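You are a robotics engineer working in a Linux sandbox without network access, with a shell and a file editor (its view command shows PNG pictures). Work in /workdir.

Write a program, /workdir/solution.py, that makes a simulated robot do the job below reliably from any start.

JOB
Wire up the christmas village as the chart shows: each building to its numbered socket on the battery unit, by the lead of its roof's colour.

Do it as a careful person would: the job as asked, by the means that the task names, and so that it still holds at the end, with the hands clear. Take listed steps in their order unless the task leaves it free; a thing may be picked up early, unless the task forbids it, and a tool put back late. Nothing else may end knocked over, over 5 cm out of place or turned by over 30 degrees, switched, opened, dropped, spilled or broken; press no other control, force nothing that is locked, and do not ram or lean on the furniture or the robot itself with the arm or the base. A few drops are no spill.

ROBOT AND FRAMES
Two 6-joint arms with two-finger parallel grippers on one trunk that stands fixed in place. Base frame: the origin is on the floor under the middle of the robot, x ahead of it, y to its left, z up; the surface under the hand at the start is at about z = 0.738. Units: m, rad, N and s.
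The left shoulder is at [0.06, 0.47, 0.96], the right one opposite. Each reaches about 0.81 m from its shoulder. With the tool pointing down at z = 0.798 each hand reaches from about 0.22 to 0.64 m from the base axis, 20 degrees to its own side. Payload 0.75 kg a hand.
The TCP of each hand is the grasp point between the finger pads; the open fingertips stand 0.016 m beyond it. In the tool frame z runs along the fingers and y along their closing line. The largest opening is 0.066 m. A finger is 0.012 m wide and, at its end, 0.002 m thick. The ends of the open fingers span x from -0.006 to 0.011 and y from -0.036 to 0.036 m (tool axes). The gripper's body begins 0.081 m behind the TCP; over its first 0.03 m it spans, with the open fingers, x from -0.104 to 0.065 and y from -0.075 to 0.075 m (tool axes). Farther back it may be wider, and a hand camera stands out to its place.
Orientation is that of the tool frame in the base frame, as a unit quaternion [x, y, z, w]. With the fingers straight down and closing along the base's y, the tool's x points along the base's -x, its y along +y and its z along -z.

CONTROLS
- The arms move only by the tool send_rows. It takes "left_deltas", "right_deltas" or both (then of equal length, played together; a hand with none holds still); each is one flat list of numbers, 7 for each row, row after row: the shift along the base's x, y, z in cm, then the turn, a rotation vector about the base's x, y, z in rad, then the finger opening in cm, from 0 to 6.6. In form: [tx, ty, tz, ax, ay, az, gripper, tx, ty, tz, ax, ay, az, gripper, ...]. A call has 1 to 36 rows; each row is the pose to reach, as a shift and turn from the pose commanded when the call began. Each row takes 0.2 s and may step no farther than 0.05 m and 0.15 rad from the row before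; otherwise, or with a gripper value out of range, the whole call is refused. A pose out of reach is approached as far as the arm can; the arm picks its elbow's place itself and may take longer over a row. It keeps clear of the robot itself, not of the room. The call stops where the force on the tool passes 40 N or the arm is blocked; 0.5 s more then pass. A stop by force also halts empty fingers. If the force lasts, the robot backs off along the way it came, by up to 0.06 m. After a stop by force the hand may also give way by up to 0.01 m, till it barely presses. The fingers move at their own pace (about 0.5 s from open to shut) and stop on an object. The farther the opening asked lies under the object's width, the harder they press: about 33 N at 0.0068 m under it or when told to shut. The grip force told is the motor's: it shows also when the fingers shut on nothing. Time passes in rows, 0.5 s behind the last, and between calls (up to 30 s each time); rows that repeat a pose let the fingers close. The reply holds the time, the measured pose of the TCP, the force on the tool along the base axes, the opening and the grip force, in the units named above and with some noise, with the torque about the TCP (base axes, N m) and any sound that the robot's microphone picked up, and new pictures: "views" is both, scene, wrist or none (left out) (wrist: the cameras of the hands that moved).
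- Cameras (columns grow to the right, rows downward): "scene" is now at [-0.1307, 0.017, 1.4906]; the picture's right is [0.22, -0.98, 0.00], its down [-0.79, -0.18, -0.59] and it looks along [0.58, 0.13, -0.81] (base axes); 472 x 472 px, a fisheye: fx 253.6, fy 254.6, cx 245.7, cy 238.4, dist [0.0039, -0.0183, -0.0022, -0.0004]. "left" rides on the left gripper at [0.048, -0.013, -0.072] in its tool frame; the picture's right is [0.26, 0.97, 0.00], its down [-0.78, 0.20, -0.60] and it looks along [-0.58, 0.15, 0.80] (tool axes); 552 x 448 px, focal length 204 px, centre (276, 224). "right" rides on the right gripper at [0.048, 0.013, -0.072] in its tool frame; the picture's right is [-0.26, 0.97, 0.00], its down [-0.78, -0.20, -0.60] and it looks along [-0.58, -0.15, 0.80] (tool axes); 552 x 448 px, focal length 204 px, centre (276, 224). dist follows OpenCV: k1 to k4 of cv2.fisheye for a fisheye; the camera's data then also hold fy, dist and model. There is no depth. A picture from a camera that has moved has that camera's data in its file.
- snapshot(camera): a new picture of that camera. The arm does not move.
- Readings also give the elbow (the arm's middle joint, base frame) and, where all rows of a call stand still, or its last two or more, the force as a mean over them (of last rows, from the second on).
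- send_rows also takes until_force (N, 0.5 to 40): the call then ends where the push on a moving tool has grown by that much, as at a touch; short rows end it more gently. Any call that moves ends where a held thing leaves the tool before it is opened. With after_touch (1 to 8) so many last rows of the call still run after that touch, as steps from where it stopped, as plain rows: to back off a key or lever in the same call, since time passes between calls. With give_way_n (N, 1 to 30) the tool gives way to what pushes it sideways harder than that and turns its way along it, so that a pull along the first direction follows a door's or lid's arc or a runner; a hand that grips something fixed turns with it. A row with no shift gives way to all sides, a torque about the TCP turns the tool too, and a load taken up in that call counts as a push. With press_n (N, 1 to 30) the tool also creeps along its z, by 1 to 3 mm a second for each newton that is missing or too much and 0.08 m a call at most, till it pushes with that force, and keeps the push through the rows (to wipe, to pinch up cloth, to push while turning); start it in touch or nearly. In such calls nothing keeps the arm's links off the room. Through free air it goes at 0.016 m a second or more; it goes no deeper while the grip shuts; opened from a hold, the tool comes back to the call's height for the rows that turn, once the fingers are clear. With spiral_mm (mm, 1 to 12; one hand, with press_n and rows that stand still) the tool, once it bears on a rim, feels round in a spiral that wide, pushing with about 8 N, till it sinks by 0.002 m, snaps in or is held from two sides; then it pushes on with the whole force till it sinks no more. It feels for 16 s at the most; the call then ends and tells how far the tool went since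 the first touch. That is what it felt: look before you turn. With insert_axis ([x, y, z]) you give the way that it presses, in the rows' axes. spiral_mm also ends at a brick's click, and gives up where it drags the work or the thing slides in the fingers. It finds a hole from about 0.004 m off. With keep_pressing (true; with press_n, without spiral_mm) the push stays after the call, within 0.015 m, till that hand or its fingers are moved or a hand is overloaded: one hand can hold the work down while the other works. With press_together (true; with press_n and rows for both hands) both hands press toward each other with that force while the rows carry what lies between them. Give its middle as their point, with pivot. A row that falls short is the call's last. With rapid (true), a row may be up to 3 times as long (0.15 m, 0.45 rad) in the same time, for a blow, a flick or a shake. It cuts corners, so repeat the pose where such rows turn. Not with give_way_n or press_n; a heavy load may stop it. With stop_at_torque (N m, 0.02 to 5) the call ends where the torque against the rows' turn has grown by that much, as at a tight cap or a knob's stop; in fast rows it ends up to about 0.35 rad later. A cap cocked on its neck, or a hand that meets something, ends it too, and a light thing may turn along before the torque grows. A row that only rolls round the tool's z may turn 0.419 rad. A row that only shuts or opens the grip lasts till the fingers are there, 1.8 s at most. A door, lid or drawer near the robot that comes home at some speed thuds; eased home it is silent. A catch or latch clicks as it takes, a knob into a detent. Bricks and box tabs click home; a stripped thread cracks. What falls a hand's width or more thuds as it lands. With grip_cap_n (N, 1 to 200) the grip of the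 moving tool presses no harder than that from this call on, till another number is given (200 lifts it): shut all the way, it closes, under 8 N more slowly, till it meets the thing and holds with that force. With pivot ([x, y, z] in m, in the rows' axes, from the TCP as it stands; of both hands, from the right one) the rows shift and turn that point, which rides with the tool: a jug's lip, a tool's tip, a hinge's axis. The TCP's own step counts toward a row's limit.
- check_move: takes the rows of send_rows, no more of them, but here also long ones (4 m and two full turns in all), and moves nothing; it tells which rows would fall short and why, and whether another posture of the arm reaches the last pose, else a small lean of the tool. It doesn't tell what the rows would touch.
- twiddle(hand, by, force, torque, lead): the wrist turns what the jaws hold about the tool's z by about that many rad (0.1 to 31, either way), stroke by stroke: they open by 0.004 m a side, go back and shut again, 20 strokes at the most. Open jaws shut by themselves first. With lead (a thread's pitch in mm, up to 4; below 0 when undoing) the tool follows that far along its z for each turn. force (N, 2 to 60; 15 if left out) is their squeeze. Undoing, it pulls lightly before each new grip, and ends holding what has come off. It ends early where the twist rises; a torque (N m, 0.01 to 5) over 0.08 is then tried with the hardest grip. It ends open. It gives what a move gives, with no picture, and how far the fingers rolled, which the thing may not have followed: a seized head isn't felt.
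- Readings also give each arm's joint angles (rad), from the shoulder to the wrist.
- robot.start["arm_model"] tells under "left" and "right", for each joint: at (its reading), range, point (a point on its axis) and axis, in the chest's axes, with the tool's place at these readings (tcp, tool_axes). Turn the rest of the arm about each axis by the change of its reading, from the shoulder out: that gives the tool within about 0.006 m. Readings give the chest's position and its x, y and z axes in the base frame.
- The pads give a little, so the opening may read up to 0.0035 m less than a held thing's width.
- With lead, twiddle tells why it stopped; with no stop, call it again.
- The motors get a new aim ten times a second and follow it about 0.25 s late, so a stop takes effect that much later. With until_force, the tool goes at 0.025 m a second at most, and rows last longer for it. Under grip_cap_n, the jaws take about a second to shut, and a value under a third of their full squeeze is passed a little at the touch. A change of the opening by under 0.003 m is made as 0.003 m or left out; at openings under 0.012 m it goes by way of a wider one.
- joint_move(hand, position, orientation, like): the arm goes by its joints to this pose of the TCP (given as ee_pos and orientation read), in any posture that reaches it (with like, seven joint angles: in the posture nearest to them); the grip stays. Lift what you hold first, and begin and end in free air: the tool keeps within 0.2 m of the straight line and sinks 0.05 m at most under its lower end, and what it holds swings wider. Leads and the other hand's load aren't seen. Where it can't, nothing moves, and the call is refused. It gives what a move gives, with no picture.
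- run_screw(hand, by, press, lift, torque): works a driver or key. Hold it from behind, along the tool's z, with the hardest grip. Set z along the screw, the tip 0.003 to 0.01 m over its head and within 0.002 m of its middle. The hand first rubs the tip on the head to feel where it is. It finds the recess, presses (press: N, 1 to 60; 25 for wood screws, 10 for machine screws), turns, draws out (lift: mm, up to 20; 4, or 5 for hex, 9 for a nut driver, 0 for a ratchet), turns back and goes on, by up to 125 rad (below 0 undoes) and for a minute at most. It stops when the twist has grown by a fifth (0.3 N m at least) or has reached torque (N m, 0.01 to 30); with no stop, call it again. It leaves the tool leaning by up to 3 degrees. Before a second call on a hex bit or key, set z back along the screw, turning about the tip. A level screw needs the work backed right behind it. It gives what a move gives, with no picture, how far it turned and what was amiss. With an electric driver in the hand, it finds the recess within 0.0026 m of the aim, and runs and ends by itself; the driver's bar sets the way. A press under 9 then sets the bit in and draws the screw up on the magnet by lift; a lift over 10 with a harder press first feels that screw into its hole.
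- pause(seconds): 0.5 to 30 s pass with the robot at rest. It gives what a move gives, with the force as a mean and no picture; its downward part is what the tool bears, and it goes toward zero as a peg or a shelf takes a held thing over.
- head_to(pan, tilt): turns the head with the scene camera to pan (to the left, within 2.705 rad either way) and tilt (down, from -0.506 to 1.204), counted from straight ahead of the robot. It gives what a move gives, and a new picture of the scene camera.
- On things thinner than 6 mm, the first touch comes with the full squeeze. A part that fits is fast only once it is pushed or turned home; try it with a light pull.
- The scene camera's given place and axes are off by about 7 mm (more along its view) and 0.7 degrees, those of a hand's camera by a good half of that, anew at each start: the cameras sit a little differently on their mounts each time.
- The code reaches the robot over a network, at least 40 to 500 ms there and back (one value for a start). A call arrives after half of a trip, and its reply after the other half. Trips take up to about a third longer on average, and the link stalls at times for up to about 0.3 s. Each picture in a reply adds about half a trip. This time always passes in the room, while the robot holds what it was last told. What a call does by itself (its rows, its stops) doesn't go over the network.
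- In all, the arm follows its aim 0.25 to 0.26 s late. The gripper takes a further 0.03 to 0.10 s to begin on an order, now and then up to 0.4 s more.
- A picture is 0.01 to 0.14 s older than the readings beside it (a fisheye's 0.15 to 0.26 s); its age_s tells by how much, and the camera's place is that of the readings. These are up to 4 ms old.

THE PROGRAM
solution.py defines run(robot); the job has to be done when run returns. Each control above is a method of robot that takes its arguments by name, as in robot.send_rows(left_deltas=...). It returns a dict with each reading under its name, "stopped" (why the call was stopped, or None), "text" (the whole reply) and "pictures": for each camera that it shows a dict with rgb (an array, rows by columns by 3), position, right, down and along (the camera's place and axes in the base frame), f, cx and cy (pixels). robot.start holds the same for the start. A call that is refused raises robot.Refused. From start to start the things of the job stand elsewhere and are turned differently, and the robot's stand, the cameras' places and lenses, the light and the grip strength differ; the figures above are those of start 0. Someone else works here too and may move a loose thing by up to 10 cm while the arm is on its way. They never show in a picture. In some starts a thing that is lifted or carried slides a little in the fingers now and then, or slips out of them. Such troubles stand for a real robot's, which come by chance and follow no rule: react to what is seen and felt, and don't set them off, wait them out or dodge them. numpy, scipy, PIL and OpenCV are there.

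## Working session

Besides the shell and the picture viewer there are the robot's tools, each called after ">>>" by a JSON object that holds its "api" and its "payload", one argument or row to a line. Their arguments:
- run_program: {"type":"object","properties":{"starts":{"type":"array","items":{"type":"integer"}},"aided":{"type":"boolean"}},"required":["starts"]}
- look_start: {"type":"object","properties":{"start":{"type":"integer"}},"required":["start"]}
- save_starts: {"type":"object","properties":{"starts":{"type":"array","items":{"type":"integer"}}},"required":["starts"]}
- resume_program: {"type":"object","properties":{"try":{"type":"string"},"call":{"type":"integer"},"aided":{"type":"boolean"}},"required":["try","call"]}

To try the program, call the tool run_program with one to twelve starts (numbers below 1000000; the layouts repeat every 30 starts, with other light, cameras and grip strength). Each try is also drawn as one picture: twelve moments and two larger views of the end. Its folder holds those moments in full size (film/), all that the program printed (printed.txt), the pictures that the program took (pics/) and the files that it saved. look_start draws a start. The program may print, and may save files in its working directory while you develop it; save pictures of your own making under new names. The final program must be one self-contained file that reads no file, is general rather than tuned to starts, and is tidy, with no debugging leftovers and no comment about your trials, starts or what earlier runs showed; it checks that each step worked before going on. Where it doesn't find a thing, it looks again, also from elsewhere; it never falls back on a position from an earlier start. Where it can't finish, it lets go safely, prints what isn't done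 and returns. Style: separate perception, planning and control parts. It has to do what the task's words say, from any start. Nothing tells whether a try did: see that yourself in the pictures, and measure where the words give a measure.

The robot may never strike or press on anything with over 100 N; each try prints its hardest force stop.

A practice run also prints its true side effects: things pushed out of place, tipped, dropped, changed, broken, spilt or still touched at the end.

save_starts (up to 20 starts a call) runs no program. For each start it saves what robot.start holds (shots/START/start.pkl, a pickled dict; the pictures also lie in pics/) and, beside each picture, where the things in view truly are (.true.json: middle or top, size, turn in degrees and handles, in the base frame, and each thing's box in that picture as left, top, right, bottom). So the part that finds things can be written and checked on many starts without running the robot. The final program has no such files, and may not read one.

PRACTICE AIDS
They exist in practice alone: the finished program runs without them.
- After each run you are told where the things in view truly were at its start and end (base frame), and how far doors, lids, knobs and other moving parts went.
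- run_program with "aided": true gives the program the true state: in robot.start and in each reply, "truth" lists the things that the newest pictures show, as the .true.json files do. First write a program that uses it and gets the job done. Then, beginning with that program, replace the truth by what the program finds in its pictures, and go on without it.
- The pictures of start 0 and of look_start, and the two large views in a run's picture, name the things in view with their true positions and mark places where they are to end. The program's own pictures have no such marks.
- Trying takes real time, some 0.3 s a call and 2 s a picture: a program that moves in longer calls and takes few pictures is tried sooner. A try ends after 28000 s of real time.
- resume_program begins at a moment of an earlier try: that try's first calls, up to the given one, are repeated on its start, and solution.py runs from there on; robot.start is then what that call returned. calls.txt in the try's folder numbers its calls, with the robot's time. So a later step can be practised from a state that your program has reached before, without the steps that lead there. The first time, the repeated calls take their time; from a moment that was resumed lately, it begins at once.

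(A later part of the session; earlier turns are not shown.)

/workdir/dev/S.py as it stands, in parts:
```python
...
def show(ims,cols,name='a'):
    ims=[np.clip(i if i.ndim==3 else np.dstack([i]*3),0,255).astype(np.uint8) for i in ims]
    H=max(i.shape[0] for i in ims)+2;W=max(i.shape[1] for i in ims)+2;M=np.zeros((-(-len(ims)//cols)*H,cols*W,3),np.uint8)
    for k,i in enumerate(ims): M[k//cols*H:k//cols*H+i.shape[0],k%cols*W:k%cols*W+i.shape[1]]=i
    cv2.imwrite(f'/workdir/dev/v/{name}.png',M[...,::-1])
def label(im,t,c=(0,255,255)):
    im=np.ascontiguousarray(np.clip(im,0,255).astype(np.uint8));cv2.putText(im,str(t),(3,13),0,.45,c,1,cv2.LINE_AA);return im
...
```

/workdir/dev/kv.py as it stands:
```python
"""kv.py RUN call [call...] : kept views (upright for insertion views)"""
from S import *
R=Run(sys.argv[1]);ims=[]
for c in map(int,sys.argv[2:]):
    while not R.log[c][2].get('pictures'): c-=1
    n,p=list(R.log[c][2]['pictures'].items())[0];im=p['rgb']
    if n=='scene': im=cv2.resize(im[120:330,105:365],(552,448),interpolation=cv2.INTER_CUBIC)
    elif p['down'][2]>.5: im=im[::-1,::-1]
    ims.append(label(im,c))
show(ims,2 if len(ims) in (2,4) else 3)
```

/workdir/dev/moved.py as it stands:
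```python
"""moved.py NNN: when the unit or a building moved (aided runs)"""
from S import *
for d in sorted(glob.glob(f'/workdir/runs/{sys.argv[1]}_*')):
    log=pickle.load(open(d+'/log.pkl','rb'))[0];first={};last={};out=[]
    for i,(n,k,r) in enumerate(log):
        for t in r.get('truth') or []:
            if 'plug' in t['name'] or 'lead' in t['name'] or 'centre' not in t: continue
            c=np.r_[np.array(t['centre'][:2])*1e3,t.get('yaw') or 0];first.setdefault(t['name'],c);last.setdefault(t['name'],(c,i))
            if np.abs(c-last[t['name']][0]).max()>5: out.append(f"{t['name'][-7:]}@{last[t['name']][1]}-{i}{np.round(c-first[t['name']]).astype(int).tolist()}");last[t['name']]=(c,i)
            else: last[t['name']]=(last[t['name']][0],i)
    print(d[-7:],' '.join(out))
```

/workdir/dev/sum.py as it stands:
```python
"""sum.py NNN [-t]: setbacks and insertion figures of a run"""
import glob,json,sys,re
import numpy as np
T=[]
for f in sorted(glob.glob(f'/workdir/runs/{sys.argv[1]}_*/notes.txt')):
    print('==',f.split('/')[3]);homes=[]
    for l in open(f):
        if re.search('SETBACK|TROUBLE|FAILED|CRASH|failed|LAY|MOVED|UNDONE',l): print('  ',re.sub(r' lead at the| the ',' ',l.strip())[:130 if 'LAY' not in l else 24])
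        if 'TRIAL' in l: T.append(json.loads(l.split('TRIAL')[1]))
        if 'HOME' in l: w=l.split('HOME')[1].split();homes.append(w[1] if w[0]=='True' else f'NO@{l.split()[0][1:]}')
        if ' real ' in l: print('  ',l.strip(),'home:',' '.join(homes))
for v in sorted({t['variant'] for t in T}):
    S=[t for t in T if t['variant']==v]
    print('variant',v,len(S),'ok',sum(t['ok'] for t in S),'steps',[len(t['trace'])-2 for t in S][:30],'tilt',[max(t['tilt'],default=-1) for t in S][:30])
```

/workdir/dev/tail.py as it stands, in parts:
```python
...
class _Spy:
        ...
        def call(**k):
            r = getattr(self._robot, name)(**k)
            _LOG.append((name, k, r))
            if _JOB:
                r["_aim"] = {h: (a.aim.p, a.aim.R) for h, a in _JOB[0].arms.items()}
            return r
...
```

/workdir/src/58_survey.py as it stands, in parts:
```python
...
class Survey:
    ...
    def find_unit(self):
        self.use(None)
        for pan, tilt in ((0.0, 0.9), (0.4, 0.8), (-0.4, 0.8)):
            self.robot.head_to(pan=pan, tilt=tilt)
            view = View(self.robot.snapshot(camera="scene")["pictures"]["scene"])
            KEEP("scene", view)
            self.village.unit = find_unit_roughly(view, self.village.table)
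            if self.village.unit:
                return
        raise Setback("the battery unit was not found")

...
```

>>> {"api": "run_program", "payload": {
  "starts": [36,37,38,39,40,41,42,43,44,45],
  "aided": true
}}

```text
start 36: the program ran to its end; ended at 1426 s after 711 calls; force stops 0; side effects: none; picture: runs/024_start36/film.png
truly, at the start (base frame, m): red lead middle [0.441, 0.33, 0.733]; red plug middle [0.33, 0.216, 0.736], turned 143.0 degrees; red plug middle [0.361, 0.195, 0.736], turned 142.0 degrees; blue lead middle [0.341, 0.253, 0.733]; blue plug middle [0.327, 0.114, 0.736], turned 178.0 degrees; blue plug middle [0.366, 0.113, 0.736], turned 178.0 degrees; yellow lead middle [0.504, 0.326, 0.732]; yellow plug middle [0.483, 0.176, 0.736], turned 176.0 degrees; yellow plug middle [0.523, 0.19, 0.736], turned 176.0 degrees; green lead middle [0.234, -0.314, 0.73]; green plug middle [0.268, -0.174, 0.736], turned -22.0 degrees; green plug middle [0.303, -0.188, 0.736], turned -22.0 degrees; orange lead middle [0.366, -0.34, 0.732]; orange plug middle [0.343, -0.198, 0.736], turned 2.0 degrees; orange plug middle [0.381, -0.197, 0.736], turned 2.0 degrees; purple lead middle [0.47, -0.36, 0.732]
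truly, at the end (base frame, m): red lead middle [0.491, 0.215, 0.78]; red plug middle [0.446, 0.011, 0.779], turned 71.0 degrees; blue lead middle [0.518, 0.152, 0.769]; blue plug middle [0.462, 0.089, 0.78], turned -20.0 degrees; blue plug middle [0.596, 0.208, 0.761], turned 92.0 degrees; yellow lead middle [0.489, 0.068, 0.78]; yellow plug middle [0.601, 0.051, 0.762], turned 94.0 degrees; yellow plug middle [0.43, -0.067, 0.78], turned 98.0 degrees; green lead middle [0.484, -0.085, 0.809]; orange lead middle [0.485, -0.222, 0.777]; orange plug middle [0.422, -0.107, 0.78], turned 132.0 degrees; orange plug middle [0.577, -0.224, 0.762], turned 90.0 degrees; purple lead middle [0.482, -0.225, 0.775]; purple plug middle [0.542, -0.368, 0.762], turned 73.0 degrees; purple plug middle [0.438, -0.028, 0.779], turned 73.0 degrees; model mill middle [0.582, -0.37, 0.794], turned -94.0 degrees
seated 12

start 37: the program ran to its end; ended at 1880 s after 926 calls; force stops 0; side effects: none; picture: runs/024_start37/film.png
truly, at the start (base frame, m): red lead middle [0.309, 0.245, 0.75]; red plug middle [0.268, 0.091, 0.754], turned 172.0 degrees; red plug middle [0.305, 0.085, 0.754], turned 172.0 degrees; blue lead middle [0.418, 0.304, 0.75]; blue plug middle [0.337, 0.184, 0.754], turned 154.0 degrees; blue plug middle [0.372, 0.167, 0.754], turned 154.0 degrees; yellow lead middle [0.532, 0.305, 0.75]; yellow plug middle [0.48, 0.171, 0.754], turned 166.0 degrees; yellow plug middle [0.516, 0.162, 0.754], turned 166.0 degrees; green lead middle [0.354, -0.14, 0.763]; green plug middle [0.255, -0.043, 0.754], turned 31.0 degrees; green plug middle [0.287, -0.024, 0.754], turned 31.0 degrees; orange lead middle [0.306, -0.343, 0.75]; orange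 plug middle [0.315, -0.199, 0.754], turned -11.0 degrees; orange plug middle [0.352, -0.206, 0.754], turned -11.0 degrees; purple lead middle [0.449, -0.366, 0.75]
truly, at the end (base frame, m): red lead middle [0.511, 0.197, 0.792]; red plug middle [0.608, 0.344, 0.78], turned 108.0 degrees; blue lead middle [0.51, 0.207, 0.789]; blue plug middle [0.576, 0.196, 0.78], turned 93.0 degrees; yellow lead middle [0.45, -0.024, 0.783]; yellow plug middle [0.476, -0.128, 0.754], turned 79.0 degrees; green lead middle [0.5, -0.085, 0.821]; orange lead middle [0.459, -0.32, 0.778]; orange plug middle [0.313, -0.197, 0.754], turned 34.0 degrees; purple lead middle [0.488, -0.235, 0.795]; model mill middle [0.558, -0.382, 0.812], turned -77.0 degrees
seated 10

start 38: the program ran to its end; ended at 1329 s after 822 calls; force stops 0; side effects: none; picture: runs/024_start38/film.png
truly, at the start (base frame, m): red lead middle [0.274, 0.246, 0.747]; red plug middle [0.267, 0.088, 0.751], turned 171.0 degrees; blue lead middle [0.412, 0.334, 0.747]; blue plug middle [0.353, 0.202, 0.751], turned 162.0 degrees; blue plug middle [0.389, 0.191, 0.751], turned 162.0 degrees; yellow lead middle [0.463, 0.358, 0.747]; yellow plug middle [0.439, 0.218, 0.751], turned 173.0 degrees; yellow plug middle [0.475, 0.212, 0.751], turned 178.0 degrees; green lead middle [0.268, -0.276, 0.747]; green plug middle [0.244, -0.134, 0.751], turned 2.0 degrees; green plug middle [0.282, -0.133, 0.751], turned 2.0 degrees; orange lead middle [0.378, -0.37, 0.747]; orange plug middle [0.366, -0.227, 0.751], turned -3.0 degrees; orange plug middle [0.404, -0.229, 0.751], turned -3.0 degrees; purple lead middle [0.465, -0.378, 0.747]; purple plug middle [0.445, -0.229, 0.751],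 turned 18.0 degrees
truly, at the end (base frame, m): red lead middle [0.448, 0.175, 0.789]; red plug middle [0.559, 0.331, 0.777], turned 114.0 degrees; red plug middle [0.4, -0.011, 0.795], turned -165.0 degrees; blue lead middle [0.412, 0.014, 0.817]; blue plug middle [0.412, 0.067, 0.795], turned 72.0 degrees; blue plug middle [0.465, 0.133, 0.776], turned 107.0 degrees; yellow lead middle [0.431, 0.0, 0.833]; yellow plug middle [0.534, 0.053, 0.777], turned 53.0 degrees; green lead middle [0.451, -0.099, 0.805]; green plug middle [0.406, 0.028, 0.794], turned 105.0 degrees; green plug middle [0.496, -0.052, 0.776], turned 153.0 degrees; orange lead middle [0.478, -0.334, 0.781]; orange plug middle [0.36, -0.217, 0.751], turned 30.0 degrees; purple lead middle [0.459, -0.25, 0.778]; purple plug middle [0.394, -0.051, 0.794], turned 88.0 degrees; model mill middle [0.576, -0.401, 0.809], turned -85.0 degrees
seated 11

start 39: the program ran to its end; ended at 1275 s after 698 calls; force stops 0; side effects: none; picture: runs/024_start39/film.png
truly, at the start (base frame, m): red lead middle [0.345, 0.151, 0.738]; red plug middle [0.239, 0.033, 0.742], turned 145.0 degrees; red plug middle [0.269, 0.011, 0.742], turned 145.0 degrees; blue lead middle [0.303, 0.265, 0.738]; blue plug middle [0.279, 0.123, 0.742], turned 178.0 degrees; blue plug middle [0.317, 0.122, 0.742], turned 179.0 degrees; yellow lead middle [0.463, 0.277, 0.738]; yellow plug middle [0.428, 0.137, 0.742], turned 173.0 degrees; yellow plug middle [0.464, 0.133, 0.742], turned 173.0 degrees; green lead middle [0.236, -0.389, 0.738]; green plug middle [0.261, -0.247, 0.742], turned -2.0 degrees; orange lead middle [0.377, -0.396, 0.739]; orange plug middle [0.358, -0.248, 0.742],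 turned -2.0 degrees; orange plug middle [0.39, -0.26, 0.742], turned -5.0 degrees; purple lead middle [0.373, -0.449, 0.739]; purple plug middle [0.439, -0.304, 0.742], turned -25.0 degrees
truly, at the end (base frame, m): red lead middle [0.478, 0.131, 0.794]; red plug middle [0.562, 0.284, 0.768], turned 117.0 degrees; red plug middle [0.396, -0.047, 0.786], turned -90.0 degrees; blue lead middle [0.448, 0.155, 0.787]; blue plug middle [0.387, 0.034, 0.786], turned 58.0 degrees; blue plug middle [0.531, 0.123, 0.768], turned 94.0 degrees; yellow lead middle [0.476, -0.02, 0.787]; yellow plug middle [0.405, -0.126, 0.786], turned -39.0 degrees; yellow plug middle [0.499, -0.004, 0.768], turned 72.0 degrees; green lead middle [0.444, -0.15, 0.813]; green plug middle [0.392, -0.006, 0.786], turned 123.0 degrees; green plug middle [0.555, -0.145, 0.768], turned 102.0 degrees; orange lead middle [0.477, -0.296, 0.779]; orange plug middle [0.551, -0.281, 0.768], turned 43.0 degrees; orange plug middle [0.41, -0.166, 0.786], turned 70.0 degrees; purple lead middle [0.465, -0.281, 0.77]
seated 12

start 40: the program ran to its end; ended at 1351 s after 798 calls; force stops 0; side effects: none; picture: runs/024_start40/film.png
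truly, at the start (base frame, m): red lead middle [0.385, 0.411, 0.738]; red plug middle [0.272, 0.3, 0.741], turned 143.0 degrees; red plug middle [0.302, 0.276, 0.741], turned 138.0 degrees; blue lead middle [0.352, 0.394, 0.738]; blue plug middle [0.351, 0.247, 0.741], turned -176.0 degrees; blue plug middle [0.417, 0.263, 0.741], turned -166.0 degrees; yellow lead middle [0.506, 0.437, 0.737]; yellow plug middle [0.468, 0.305, 0.741], turned 155.0 degrees; yellow plug middle [0.501, 0.29, 0.741], turned 155.0 degrees; green lead middle [0.333, -0.229, 0.738]; green plug middle [0.28, -0.093, 0.741], turned 13.0 degrees; green plug middle [0.315, -0.088, 0.741], turned 10.0 degrees; orange lead middle [0.308, -0.232, 0.737]; orange plug middle [0.382, -0.109, 0.741], turned -33.0 degrees; orange plug middle [0.412, -0.132, 0.741], turned -35.0 degrees; purple lead middle [0.481, -0.28, 0.737]
truly, at the end (base frame, m): red lead middle [0.437, 0.311, 0.774]; red plug middle [0.444, 0.115, 0.785], turned 90.0 degrees; red plug middle [0.566, 0.444, 0.766], turned 126.0 degrees; blue lead middle [0.476, 0.321, 0.77]; blue plug middle [0.431, 0.194, 0.785], turned 108.0 degrees; blue plug middle [0.584, 0.294, 0.767], turned 110.0 degrees; yellow lead middle [0.421, 0.138, 0.776]; yellow plug middle [0.571, 0.176, 0.767], turned 102.0 degrees; yellow plug middle [0.342, 0.105, 0.741], turned 149.0 degrees; green lead middle [0.485, 0.0, 0.788]; green plug middle [0.437, 0.154, 0.785], turned 135.0 degrees; green plug middle [0.583, 0.001, 0.767], turned 126.0 degrees; orange lead middle [0.482, -0.098, 0.77]; orange plug middle [0.464, -0.004, 0.785], turned 140.0 degrees; orange plug middle [0.551, -0.134, 0.766], turned 83.0 degrees; purple lead middle [0.522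, -0.121, 0.777]
seated 11

start 41: the program ran to its end; ended at 990 s after 667 calls; force stops 0; side effects: none; picture: runs/024_start41/film.png
truly, at the start (base frame, m): red lead middle [0.318, 0.346, 0.749]; red plug middle [0.286, 0.191, 0.753], turned 175.0 degrees; red plug middle [0.323, 0.187, 0.753], turned 175.0 degrees; blue lead middle [0.435, 0.382, 0.749]; blue plug middle [0.389, 0.245, 0.753], turned 169.0 degrees; blue plug middle [0.426, 0.238, 0.753], turned 169.0 degrees; yellow lead middle [0.513, 0.385, 0.749]; yellow plug middle [0.504, 0.245, 0.753], turned 173.0 degrees; yellow plug middle [0.54, 0.241, 0.753], turned 173.0 degrees; green lead middle [0.305, -0.165, 0.749]; green plug middle [0.248, -0.033, 0.753], turned 16.0 degrees; green plug middle [0.284, -0.023, 0.753], turned 16.0 degrees; orange lead middle [0.231, -0.241, 0.749]; orange plug middle [0.247, -0.098, 0.753], turned -14.0 degrees; orange plug middle [0.284, -0.107, 0.753], turned -16.0 degrees; purple lead middle [0.419, -0.298, 0.749]
truly, at the end (base frame, m): red lead middle [0.47, 0.262, 0.785]; red plug middle [0.424, 0.072, 0.796], turned 74.0 degrees; red plug middle [0.583, 0.349, 0.78], turned 108.0 degrees; blue lead middle [0.499, 0.266, 0.786]; blue plug middle [0.435, 0.151, 0.796], turned 66.0 degrees; blue plug middle [0.585, 0.222, 0.779], turned 97.0 degrees; yellow lead middle [0.449, 0.127, 0.822]; yellow plug middle [0.544, 0.108, 0.778], turned 27.0 degrees; yellow plug middle [0.414, -0.008, 0.797], turned 104.0 degrees; green lead middle [0.447, -0.022, 0.809]; green plug middle [0.521, -0.041, 0.778], turned 105.0 degrees; green plug middle [0.429, 0.111, 0.796], turned 102.0 degrees; orange lead middle [0.481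, -0.155, 0.807]; orange plug middle [0.516, -0.181, 0.778], turned 90.0 degrees; orange plug middle [0.408, -0.047, 0.796], turned -78.0 degrees; purple lead middle [0.439, -0.177, 0.78]
seated 12

start 42: the program ran to its end; ended at 2002 s after 1079 calls; force stops 0; side effects: none; picture: runs/024_start42/film.png
truly, at the start (base frame, m): red lead middle [0.402, 0.25, 0.738]; red plug middle [0.346, 0.109, 0.739], turned 157.0 degrees; red plug middle [0.381, 0.094, 0.739], turned 157.0 degrees; blue lead middle [0.392, 0.352, 0.735]; blue plug middle [0.403, 0.208, 0.739], turned -168.0 degrees; blue plug middle [0.441, 0.216, 0.739], turned -168.0 degrees; yellow lead middle [0.483, 0.327, 0.735]; yellow plug middle [0.488, 0.183, 0.739], turned -171.0 degrees; yellow plug middle [0.524, 0.189, 0.739], turned -171.0 degrees; green lead middle [0.435, -0.247, 0.735]; green plug middle [0.339, -0.141, 0.739], turned 35.0 degrees; green plug middle [0.37, -0.117, 0.739], turned 35.0 degrees; orange lead middle [0.456, -0.364, 0.736]; orange plug middle [0.419, -0.219, 0.739], turned 10.0 degrees; orange plug middle [0.458, -0.226, 0.739], turned 12.0 degrees; purple lead middle [0.529, -0.363, 0.735]
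truly, at the end (base frame, m): red lead middle [0.454, 0.146, 0.78]; red plug middle [0.465, 0.093, 0.775], turned 110.0 degrees; blue lead middle [0.485, 0.216, 0.77]; blue plug middle [0.571, 0.244, 0.765], turned 102.0 degrees; blue plug middle [0.487, 0.108, 0.783], turned 99.0 degrees; yellow lead middle [0.484, 0.079, 0.809]; yellow plug middle [0.585, 0.084, 0.765], turned 87.0 degrees; yellow plug middle [0.476, -0.052, 0.783], turned 107.0 degrees; green lead middle [0.373, -0.014, 0.759]; green plug middle [0.484, 0.068, 0.783], turned 125.0 degrees; green plug middle [0.36, -0.173, 0.739], turned -130.0 degrees; orange lead middle [0.542, -0.186, 0.786]; orange plug middle [0.473, -0.091, 0.784], turned 125.0 degrees; orange plug middle [0.583, -0.174, 0.765], turned 99.0 degrees; purple lead middle [0.541, -0.21, 0.792]; purple plug middle [0.667, -0.321, 0.765], turned 86.0 degrees
seated 10

start 43: the program ran to its end; ended at 2712 s after 1629 calls; force stops 0; side effects: none; picture: runs/024_start43/film.png
truly, at the start (base frame, m): red lead middle [0.355, 0.493, 0.737]; red plug middle [0.348, 0.333, 0.74], turned -176.0 degrees; red plug middle [0.385, 0.339, 0.74], turned -174.0 degrees; blue lead middle [0.376, 0.398, 0.736]; blue plug middle [0.373, 0.254, 0.74], turned -174.0 degrees; blue plug middle [0.411, 0.258, 0.74], turned -174.0 degrees; yellow lead middle [0.473, 0.428, 0.736]; yellow plug middle [0.478, 0.283, 0.74], turned -171.0 degrees; yellow plug middle [0.514, 0.289, 0.74], turned -171.0 degrees; green lead middle [0.36, -0.228, 0.736]; green plug middle [0.356, -0.084, 0.74], turned -6.0 degrees; green plug middle [0.393, -0.088, 0.74], turned -6.0 degrees; orange lead middle [0.41, -0.086, 0.736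]; orange plug middle [0.335, 0.036, 0.74], turned -10.0 degrees; orange plug middle [0.372, 0.03, 0.74], turned -10.0 degrees; purple lead middle [0.546, -0.25, 0.736]
truly, at the end (base frame, m): red lead middle [0.534, 0.374, 0.748]; red plug middle [0.495, 0.276, 0.74], turned 42.0 degrees; blue lead middle [0.484, 0.272, 0.767]; blue plug middle [0.418, 0.249, 0.74], turned -52.0 degrees; blue plug middle [0.579, 0.309, 0.766], turned 114.0 degrees; yellow lead middle [0.492, 0.138, 0.773]; yellow plug middle [0.41, 0.023, 0.741], turned 148.0 degrees; green lead middle [0.519, 0.093, 0.802]; green plug middle [0.467, 0.142, 0.784], turned 163.0 degrees; orange lead middle [0.529, -0.079, 0.768]; purple lead middle [0.557, -0.127, 0.778]
seated 7

start 44: the program ran to its end; ended at 1494 s after 906 calls; force stops 0; side effects: none; picture: runs/024_start44/film.png
truly, at the start (base frame, m): red lead middle [0.217, 0.283, 0.702]; red plug middle [0.296, 0.158, 0.737], turned -138.0 degrees; red plug middle [0.324, 0.183, 0.737], turned -136.0 degrees; blue lead middle [0.41, 0.427, 0.734]; blue plug middle [0.401, 0.282, 0.737], turned -176.0 degrees; blue plug middle [0.439, 0.288, 0.737], turned -170.0 degrees; yellow lead middle [0.46, 0.423, 0.734]; yellow plug middle [0.475, 0.28, 0.737], turned -175.0 degrees; yellow plug middle [0.51, 0.288, 0.737], turned -165.0 degrees; green lead middle [0.294, -0.154, 0.733]; green plug middle [0.294, -0.01, 0.737], turned -7.0 degrees; green plug middle [0.331, -0.015, 0.737], turned -7.0 degrees; orange lead middle [0.483, -0.27, 0.734]; orange plug middle [0.422, -0.143, 0.737], turned 15.0 degrees; orange plug middle [0.456, -0.126, 0.737], turned 15.0 degrees; purple lead middle [0.512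, -0.256, 0.734]
truly, at the end (base frame, m): red lead middle [0.494, 0.314, 0.765]; red plug middle [0.457, 0.105, 0.781], turned 105.0 degrees; blue lead middle [0.488, 0.299, 0.764]; blue plug middle [0.582, 0.301, 0.763], turned 96.0 degrees; blue plug middle [0.431, 0.181, 0.781], turned -154.0 degrees; yellow lead middle [0.54, 0.32, 0.765]; yellow plug middle [0.451, 0.264, 0.737], turned -151.0 degrees; green lead middle [0.526, 0.152, 0.765]; green plug middle [0.522, 0.177, 0.737], turned -165.0 degrees; green plug middle [0.444, 0.143, 0.781], turned 13.0 degrees; orange lead middle [0.541, -0.124, 0.764]; purple lead middle [0.549, -0.119, 0.768]
seated 10

start 45: the program ran to its end; ended at 1346 s after 853 calls; force stops 0; side effects: none; picture: runs/024_start45/film.png
truly, at the start (base frame, m): red lead middle [0.388, 0.23, 0.735]; red plug middle [0.343, 0.077, 0.738], turned 172.0 degrees; red plug middle [0.38, 0.072, 0.738], turned 177.0 degrees; blue lead middle [0.426, 0.218, 0.734]; blue plug middle [0.426, 0.076, 0.738], turned -179.0 degrees; blue plug middle [0.463, 0.079, 0.738], turned -173.0 degrees; yellow lead middle [0.523, 0.262, 0.734]; yellow plug middle [0.499, 0.119, 0.738], turned 178.0 degrees; yellow plug middle [0.536, 0.118, 0.738], turned 178.0 degrees; green lead middle [0.314, -0.431, 0.734]; green plug middle [0.34, -0.289, 0.738], turned -18.0 degrees; green plug middle [0.375, -0.3, 0.738], turned -18.0 degrees; orange lead middle [0.403, -0.302, 0.735]; orange plug middle [0.337, -0.178, 0.738], turned 23.0 degrees; orange plug middle [0.372, -0.163, 0.738], turned 23.0 degrees; purple lead middle [0.454, -0.454, 0.734]
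truly, at the end (base frame, m): red lead middle [0.524, 0.104, 0.776]; red plug middle [0.473, -0.095, 0.782], turned 69.0 degrees; red plug middle [0.629, 0.248, 0.764], turned 103.0 degrees; blue lead middle [0.523, 0.115, 0.773]; blue plug middle [0.622, 0.114, 0.763], turned 86.0 degrees; blue plug middle [0.48, -0.016, 0.781], turned 127.0 degrees; yellow lead middle [0.514, -0.026, 0.79]; yellow plug middle [0.466, -0.175, 0.781], turned 113.0 degrees; yellow plug middle [0.603, -0.011, 0.763], turned 57.0 degrees; green lead middle [0.509, -0.19, 0.785]; green plug middle [0.476, -0.055, 0.781], turned 98.0 degrees; green plug middle [0.573, -0.177, 0.763], turned 152.0 degrees; orange lead middle [0.548, -0.277, 0.774]; orange plug middle [0.614, -0.334, 0.763], turned -59.0 degrees; orange plug middle [0.463, -0.215, 0.782], turned -75.0 degrees; purple lead middle [0.523, -0.329, 0.764]
seated 12
```

```bash
cd /workdir/dev && python3 sum.py 024 | cut -c1-150 | awk '{k=$3 $4 $5 $6 $7 $8 $9 $10 $11; if (k!=p || $1=="==") print; else printf "%s", ""; p=k}' | sed 's/ None\] SETBACK//; s/battery unit/U:/; s/building/B:/'; python3 moved.py 024
```

```text
== 024_start36
   [174 None] LAY left Plug
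   [475 blue  U: socket is not to be seen
   [477 983.0] LAY left Plu
   [711 None] real 1822 cpu 62 home: 11 14 14 14 17 14 14 11 20 20 11 17
== 024_start37
   [211 None] LAY left Plug
   [268 yellow  U: plug did not snap home
   [270 587.8] LAY left Plu
   [298 None] LAY right Plu
   [318 yellow  U: yellow plug is not where it was seen
   [752 orange  U: orange plug is not where it was seen
   [782 yellow  U: plug or its socket is out of reach
   [813 orange  U: orange plug is not where it was seen
   [890 orange  U: plug or its socket is out of reach
   [899 yellow  U: plug or its socket is out of reach
   [919 orange  U: orange plug is not where it was seen
   [926 None] real 2489 cpu 132 home: 11 NO@267 17 20 17 14 14 11 20 11 14
== 024_start38
   [61 138.1] TROUBLE left hand out of reach, approached as far as arm can [-1.7, 2.9, -0.1]
   [61 138.1] cal failed left arm did not arrive: left hand out of reach, approached as far as arm can
   [207 orange  B: orange plug is not where it was seen
   [261 orange  U: orange plug is not where it was seen
   [391 red  B: red plug is not where it was seen
   [447 red  U: red plug is not where it was seen
   [660 None] LAY left Plug
   [776 orange  U: orange plug is not where it was seen
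   [815 orange  U: plug or its socket is out of reach
   [822 None] real 2161 cpu 124 home: 14 17 14 17 14 17 20 14 17 11 20
== 024_start39
   [369 None] LAY right Plu
   [698 None] real 1806 cpu 60 home: 20 17 20 23 14 14 17 20 20 11 17 17
== 024_start40
   [60 121.7] TROUBLE left hand out of reach, approached as far as arm can [0.4, 1.0, -0.9]
   [60 121.7] cal failed left arm did not arrive: left hand out of reach, approached as far as arm can
   [608 None] LAY left Plug
   [638 yellow  U: socket is not to be seen
   [640 1048.9] LAY left Pl
   [676 yellow  U: socket is not to be seen
   [678 1122.0] LAY left Pl
   [712 yellow  U: socket is not to be seen
   [714 1191.3] LAY left Pl
   [748 yellow  U: socket is not to be seen
   [750 1260.0] LAY left Pl
   [782 yellow  U: socket is not to be seen
   [784 1319.4] LAY left Pl
   [798 None] real 2167 cpu 81 home: 14 11 17 23 17 11 20 14 14 17 11
== 024_start41
   [613 None] LAY left Plug
   [667 None] real 1645 cpu 58 home: 17 17 17 11 11 14 20 11 14 17 17 14
== 024_start42
   [492 red  U: no loose red plug was found
   [593 green  B: right hand can't bring plug to its socket
   [595 1105.8] LAY right P
   [621 green  B: right hand can't bring plug to its socket
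   [623 1150.3] LAY right P
   [752 red  U: no loose red plug was found
   [777 red  U: red plug is not where it was seen
   [801 green  B: right hand can't bring plug to its socket
   [803 1492.1] LAY right P
   [831 green  B: right hand can't bring plug to its socket
   [833 1541.0] LAY right P
   [920 red  U: no loose red plug was found
   [942 green  B: right hand can't bring plug to its socket
   [944 1758.9] LAY right P
   [1019 None] LAY left Plu
   [1079 None] real 2608 cpu 203 home: 11 20 11 8 11 20 17 14 17 14
== 024_start43
   [200 purple  U: plug did not snap home
   [202 354.5] LAY right Pl
   [203 358.1] TROUBLE stopped in row 9 (right hand): held thing left tool; commanded pose is now measured one [0.2, 2.4, -0.1]
   [203 358.1] RECOVERY FAILED right arm did not arrive: stopped in row 9 (right hand): held thing left tool; commanded pose is now m
   [289 purple  U: no loose purple plug was found
   [358 yellow  U: socket is not to be seen
   [360 614.9] LAY left Plu
   [393 yellow  U: socket is not to be seen
   [395 675.7] LAY left Plu
   [473 blue  U: socket is not to be seen
   [475 801.5] LAY left Plu
   [508 blue  U: socket is not to be seen
   [510 854.0] LAY left Plu
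   [541 None] LAY left Plug
   [570 None] LAY right Plu
   [663 green  U: socket is not to be seen
   [665 1138.7] LAY left Pl
   [697 green  U: socket is not to be seen
   [699 1193.2] LAY left Pl
   [773 red  U: socket is not to be seen
   [775 1314.8] LAY left Pl
   [805 red  U: red plug is not where it was seen
   [877 orange  U: socket is not to be seen
   [879 1467.9] LAY right P
   [911 orange  U: socket is not to be seen
   [913 1520.3] LAY right P
   [960 purple  U: purple plug is not where it was seen
   [996 yellow  U: plug or its socket is out of reach
   [1025 yellow  U: socket is not to be seen
   [1027 1743.4] LAY right 
   [1056 None] LAY left Plu
   [1088 blue  U: socket is not to be seen
   [1090 1850.1] LAY left P
   [1122 blue  U: socket is not to be seen
   [1124 1901.0] LAY left P
   [1156 green  U: socket is not to be seen
   [1158 1959.5] LAY left P
   [1189 green  U: socket is not to be seen
   [1191 2013.9] LAY left P
   [1272 red  U: no loose red plug was found
   [1373 orange  U: socket is not to be seen
   [1375 2291.3] LAY right 
   [1413 orange  U: socket is not to be seen
   [1415 2349.6] LAY right 
   [1450 purple  U: purple plug is not where it was seen
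   [1476 yellow  U: socket is not to be seen
   [1478 2469.4] LAY right 
   [1511 blue  U: socket is not to be seen
   [1513 2527.7] LAY left P
   [1586 red  U: red plug is not where it was seen
   [1614 orange  U: socket is not to be seen
   [1616 2687.6] LAY right 
   [1629 None] real 3949 cpu 249 home: 20 NO@199 14 20 14 17 17 17
== 024_start44
   [278 None] LAY right Plu
   [578 None] LAY left Plug
   [633 green  B: plug did not snap home
   [635 1056.8] LAY left Pl
   [667 green  B: socket is not to be seen
   [669 1115.9] LAY left Pl
   [746 green  B: socket is not to be seen
   [748 1240.9] LAY left Pl
   [781 green  B: socket is not to be seen
   [783 1299.2] LAY left Pl
   [817 green  B: socket is not to be seen
   [819 1359.8] LAY left Pl
   [847 yellow  U: yellow plug is not where it was seen
   [906 None] real 2484 cpu 90 home: 20 20 11 17 17 20 20 14 14 NO@632 14
== 024_start45
   [215 None] LAY left Plug
   [279 510.2] SETBACK yellow  B: plug or its socket is out of reach
   [472 blue  U: socket is not to be seen
   [474 807.4] LAY left Plu
   [508 blue  U: socket is not to be seen
   [510 859.5] LAY left Plu
   [797 None] LAY left Plug
   [853 None] real 2050 cpu 94 home: 14 11 17 17 20 11 8 14 17 14 17 14
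variant 0 39 ok 37 steps [3, 3, 3, 5, 3, 2, 2, 3, 3, 4, 3, 6, 4, 3, 2, 4, 3, 3, 3, 3, 3, 4, 3, 3, 3, 3, 4, 3, 3, 3] tilt [0, 1, 1, 0, 0, 1, 1, 1, 1, 1
variant 1 32 ok 30 steps [3, 3, 2, 4, 3, 4, 3, 3, 5, 4, 3, 3, 3, 3, 3, 4, 3, 3, 3, 3, 4, 3, 3, 4, 4, 3, 5, 3, 3, 3] tilt [0, 1, 1, 4, 1, 10, 1, 1, 1, 
variant 2 45 ok 43 steps [3, 3, 2, 3, 2, 5, 3, 3, 3, 3, 3, 3, 3, 4, 3, 2, 2, 3, 3, 3, 3, 3, 3, 3, 3, 3, 3, 2, 3, 3] tilt [0, 1, 1, 5, 1, 1, 1, 3, 0, 6
start36 
start37 cottage@210-242[-50, -30, -8]
start38 cottage@616-756[1, -8, 8]  church@593-759[-75, -39, 20]
start39 
start40 ry unit@590-626[6, 18, 0]
start41 
start42 
start43 ry unit@201-202[-5, -8, -3] ry unit@202-203[-27, -29, -4]  church@768-776[-6, -8, 6] ry unit@1022-1056[-20, -20, -4] ry unit@1463-1464[-13, -12, -2]
start44  school@634-635[-13, 8, -1]
start45 
```

```bash
cd /workdir/dev && cat > nt.py <<'E'
"""nt.py RUN from to [pattern]: notes without glides"""
import sys,re
for l in open(f'/workdir/runs/{sys.argv[1]}/notes.txt'):
    m=re.match(r'\[(\d+) \S+\]',l)
    if m and int(sys.argv[2])<=int(m[1])<=int(sys.argv[3]) and re.search(sys.argv[4] if len(sys.argv)>4 else 'PICK|LAY|INSERT|SETBACK|plugs at|shut|HOME|TROUBLE|MOVED|TUG|FOREIGN',l):
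        l=re.sub(r"Plug\(colour=|array\(|middle=|axis=|score=|\)|'| lead at the|np.float\d+\(",'',l[m.end():].strip());l=re.sub(r'(\.\d{3})\d+',r'\1',l);print(m[1],re.sub(r' +',' ',l)[:260])
E
python3 nt.py 024_start37 150 330; python3 kv.py 024_start37 199 203 205 211 224 242
```

```text
152 plugs at [ 0.392 -0.205 ] [(purple, 1.0, (purple, 1.0]
157 plugs at [0.483 0.170] [(blue, 1.0, (blue, 1.0, (yellow, 1.0, (yellow, 1.0]
157 PICK left yellow, [0.484, 0.170, 0.756 ], [-0.233, -0.972, 0. ], 0.0 [48. 0. 0.] 1.481
167 shut 0.010 28.8 [-0.2 1.3 1.9]
169 INSERT yellow building [0.574 0.044 0.768 ] -10 0.010
187 HOME True 11 [-2.1 -1. -8.8] [1]
197 plugs at [0.519 0.161] [(yellow, 1.0, (orange, 0.24]
197 PICK left yellow, [0.524, 0.156, 0.756 ], [-0.555 , -0.831, -0. ], 0.0 [ 66. -13. 0.] 1.497
209 shut 0.010 29.0 [ 1.2 -2. 1.8]
211 LAY left yellow, [0.462, 0.165 , 0.756 ], [-0.5 , -0.866, 0. ], 1.0
226 plugs at [0.462 0.165 ] [(blue, 1.0, (yellow, 1.0, (orange, 0.21]
226 PICK left yellow, [0.463, 0.163, 0.756 ], [-0.452, -0.892, -0. ], 0.0 [48. 0. 0.] 1.573
237 shut 0.010 28.6 [ 1.6 -0.8 3. ]
239 INSERT yellow battery unit [ 0.420 -0.070 0.786 ] -22 0.552
267 HOME False 29 [ -5.1 4. -11.8] [27]
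268 SETBACK yellow battery unit the plug did not snap home
270 LAY left yellow, [ 0.322, -0.075 , 0.756 ], [-0.173, -0.984, 0. ], 1.0
285 plugs at [ 0.322 -0.075 ] [(purple, 1.0, (purple, 1.0, (yellow, 0.46, (green, 1.0, (yellow, 1.0, (yellow, 0.2, (orange, 0.86, (yellow, 0.3]
285 PICK right yellow, [ 0.328, -0.066, 0.756 ], [-0.860, -0.509, 0. ], 0.0 [84. 0. 0.] 0.291
296 shut 0.010 26.8 [-2. 2.3 2.2]
298 LAY right yellow, [ 0.482, -0.135 , 0.756 ], [0.173, 0.984, 0. ], 1.0
311 plugs at [ 0.482 -0.135 ] [(purple, 1.0, (purple, 1.0, (green, 1.0, (green, 1.0, (yellow, 0.94]
311 PICK right yellow, [ 0.481 , -0.129, 0.756 ], [-0.978, 0.206, 0. ], 0.0 [84. 0. 0.] 0.0
318 SETBACK yellow battery unit the yellow plug is not where it was seen
326 plugs at [ 0.481 -0.212] [(purple, 1.0, (purple, 1.0, (green, 1.0, (yellow, 1.0, (orange, 0.22]
326 PICK right purple, [ 0.444, -0.209, 0.756 ], [ 0.075, 0.997, -0. ], 0.0 [48. 0. 0.] 2.106
```

View /workdir/dev/v/a.png

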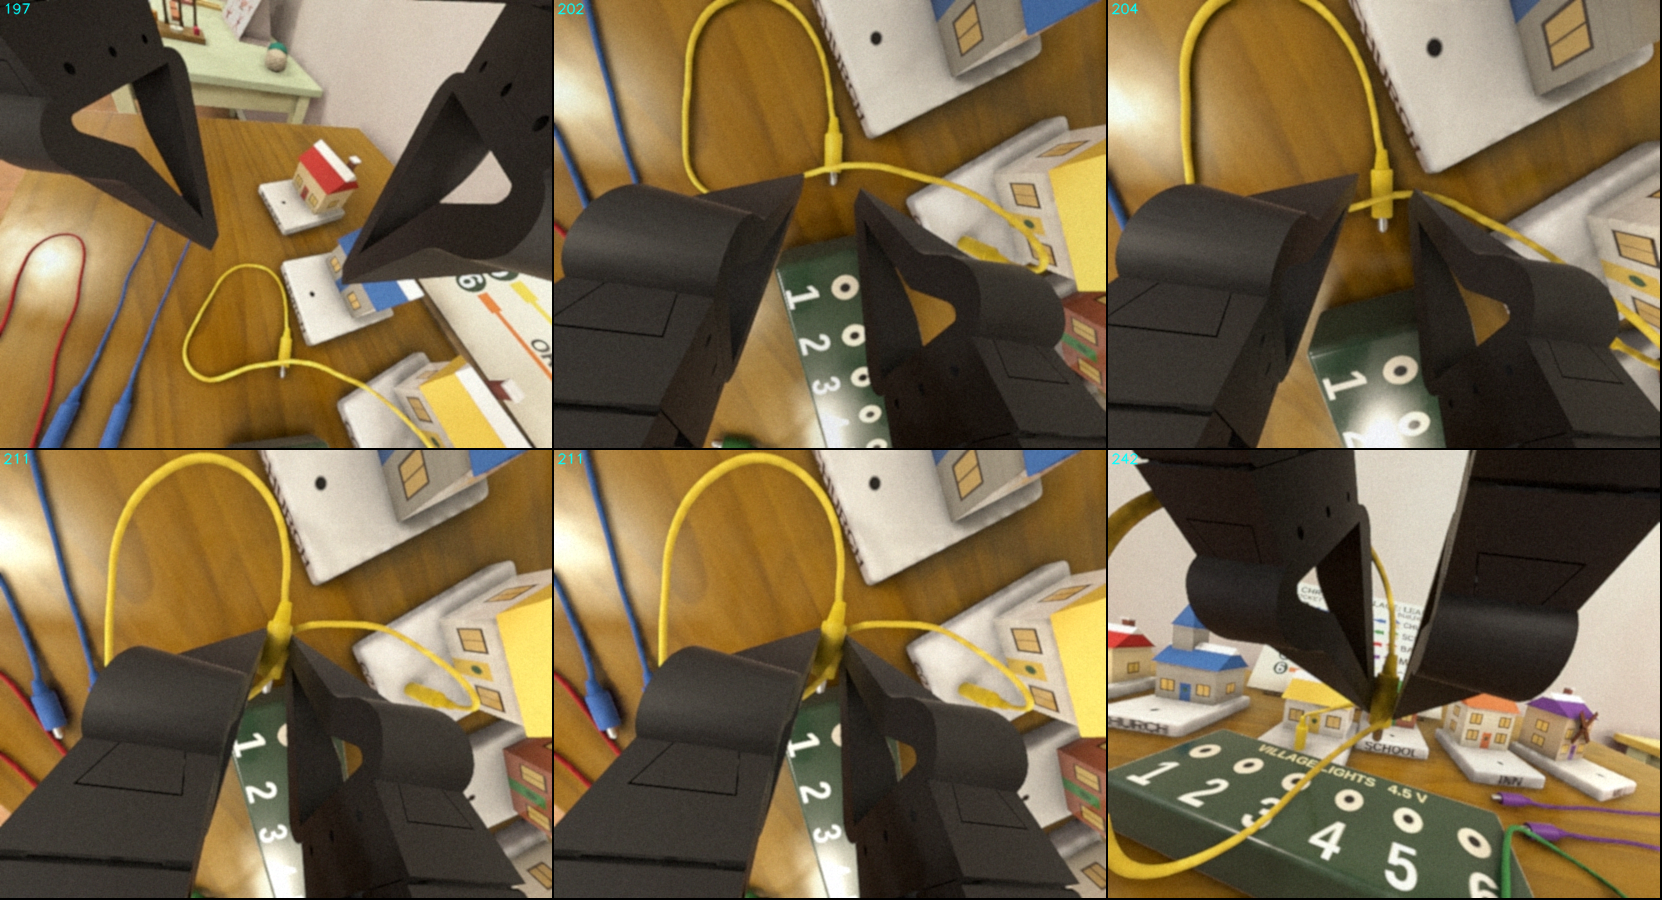

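```bash
cd /workdir/dev && python3 nt.py 024_start38 585 760 | cut -c1-170; python3 kv.py 024_start38 647 652 654 660 680 692
```

```text
589 HOME True 17 [-2.2 -0.6 -8.6] [3]
601 plugs at [ 0.247 -0.133] [(green, 1.0]
601 PICK right green, [ 0.245, -0.132, 0.751], [-0.624, 0.780, 0. ], 0.0 [48. 0. 0.] 2.006
612 shut 0.010 27.8 [1.2 0.2 0.8]
614 INSERT green battery unit [0.408 0.028 0.781] -8 0.159
634 HOME True 11 [-1. 1. -9.8] [1]
646 plugs at [0.481 0.199 ] [(orange, 0.21, (yellow, 1.0]
646 PICK left yellow, [0.489, 0.193, 0.751], [-0.525, -0.850, -0. ], 0.0 [ 66. -26. 0.] 2.268
658 shut 0.010 27.5 [-2.9 -3.8 2. ]
660 LAY left yellow, [0.420, 0.179, 0.751], [-0.5 , -0.866, 0. ], 1.0
674 plugs at [0.420 0.179] [(yellow, 1.0, (orange, 0.26]
674 PICK left yellow, [0.425, 0.182, 0.751], [-0.680, -0.732, 0. ], 0.0 [48. 13. 0.] 3.003
685 shut 0.010 28.1 [-1.9 1.6 0.1]
687 INSERT yellow battery unit [ 0.391 -0.090 0.781] -20 3.797
713 HOME True 20 [ 2.8 -0.6 -9.3] [5]
723 plugs at [0.472 0.106] [(orange, 0.23, (blue, 0.39]
726 plugs at [0.430 0.119] [(orange, 0.26]
729 plugs at [0.530 0.119] [(orange, 0.28]
732 plugs at [ 0.430 -0.030] [(orange, 0.27, (yellow, 0.65, (yellow, 0.47]
735 plugs at [ 0.530 -0.030] [(orange, 0.21]
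738 plugs at [0.430 0.269] []
741 plugs at [0.530 0.269] []
744 plugs at [0.270 0.119] [(blue, 0.21]
747 plugs at [ 0.270 -0.030] [(blue, 0.34, (orange, 0.25]
750 plugs at [0.270 0.269] []
756 plugs at [ 0.430 -0.180] [(orange, 0.31, (orange, 0.25, (orange, 0.31]
759 plugs at [ 0.530 -0.180] []
```

View /workdir/dev/v/a.png

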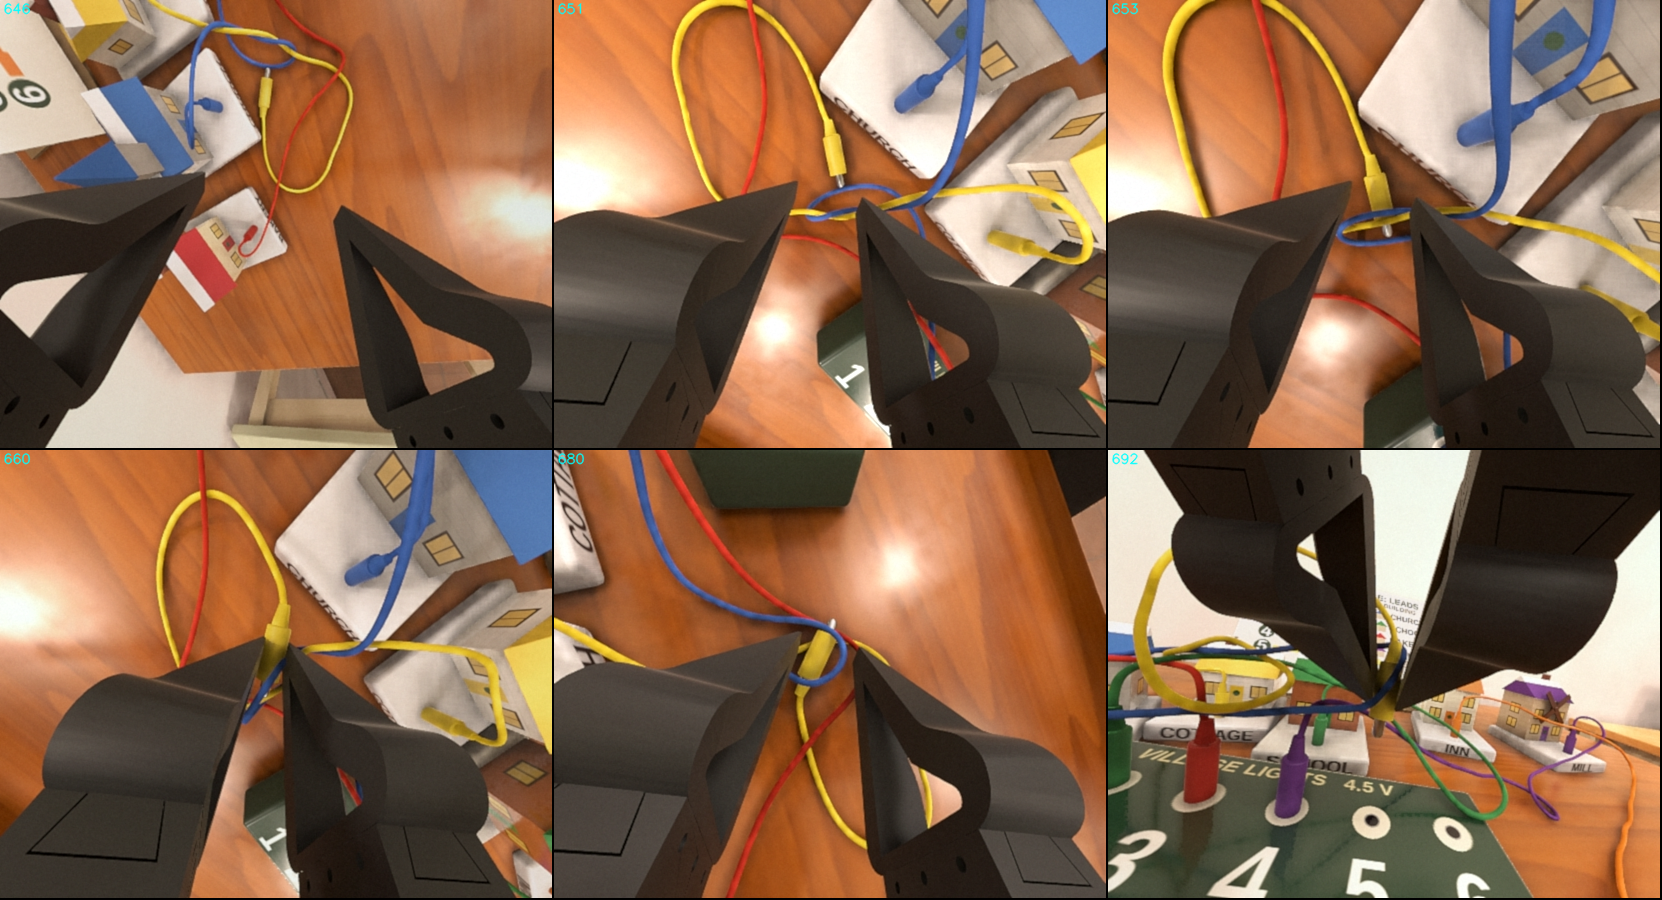

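```bash
cd /workdir/dev && cat > kv.py <<'E'
"""kv.py RUN call [call...] [RUN call...] [-z]: pictures (upright for insertion views); -z crops the middle"""
from S import *
ims=[];z='-z' in sys.argv
for a in sys.argv[1:]:
    if a=='-z': continue
    if '_' in a: log=pickle.load(open(f'/workdir/runs/{a}/log.pkl','rb'))[0];name=a.split('start')[1];continue
    c=int(a)
    while not log[c][2].get('pictures'): c-=1
    n,p=list(log[c][2]['pictures'].items())[0];im=p['rgb']
    if n=='scene': im=cv2.resize(im[120:330,105:365],(552,448),interpolation=cv2.INTER_CUBIC)
    else:
        if z: im=im[30:300,110:442]
        if p['down'][2]>.5: im=im[::-1,::-1]
    ims.append(label(im,f'{name} {c}'))
show(ims,4 if z else 2 if len(ims) in (2,4) else 3)
E
python3 kv.py -z 024_start36 473 475 024_start45 470 472 508 024_start37 318 752 024_start38 207 261 391 447 776 024_start42 777 024_start43 805 960 024_start44 847
```

```text
Traceback (most recent call last):
  File "/workdir/dev/kv.py", line 2, in <module>
    from S import *
  File "/workdir/dev/S.py", line 3, in <module>
    for _f in sorted(glob.glob('/workdir/src/*.py')): exec(compile(open(_f).read(),_f,'exec'))
                                                      ~~~~^^^^^^^^^^^^^^^^^^^^^^^^^^^^^^^^^^^^
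  File "/workdir/src/00_header.py", line 16, in <module>
    from scipy.optimize import least_squares
  File "scipy/linalg/_cythonized_array_utils.pyx", line 11, in init scipy.linalg._cythonized_array_utils
  File "/workdir/dev/nt.py", line 3, in <module>
    for l in open(f'/workdir/runs/{sys.argv[1]}/notes.txt'):
             ~~~~^^^^^^^^^^^^^^^^^^^^^^^^^^^^^^^^^^^^^^^^^^
FileNotFoundError: [Errno 2] No such file or directory: '/workdir/runs/-z/notes.txt'
```

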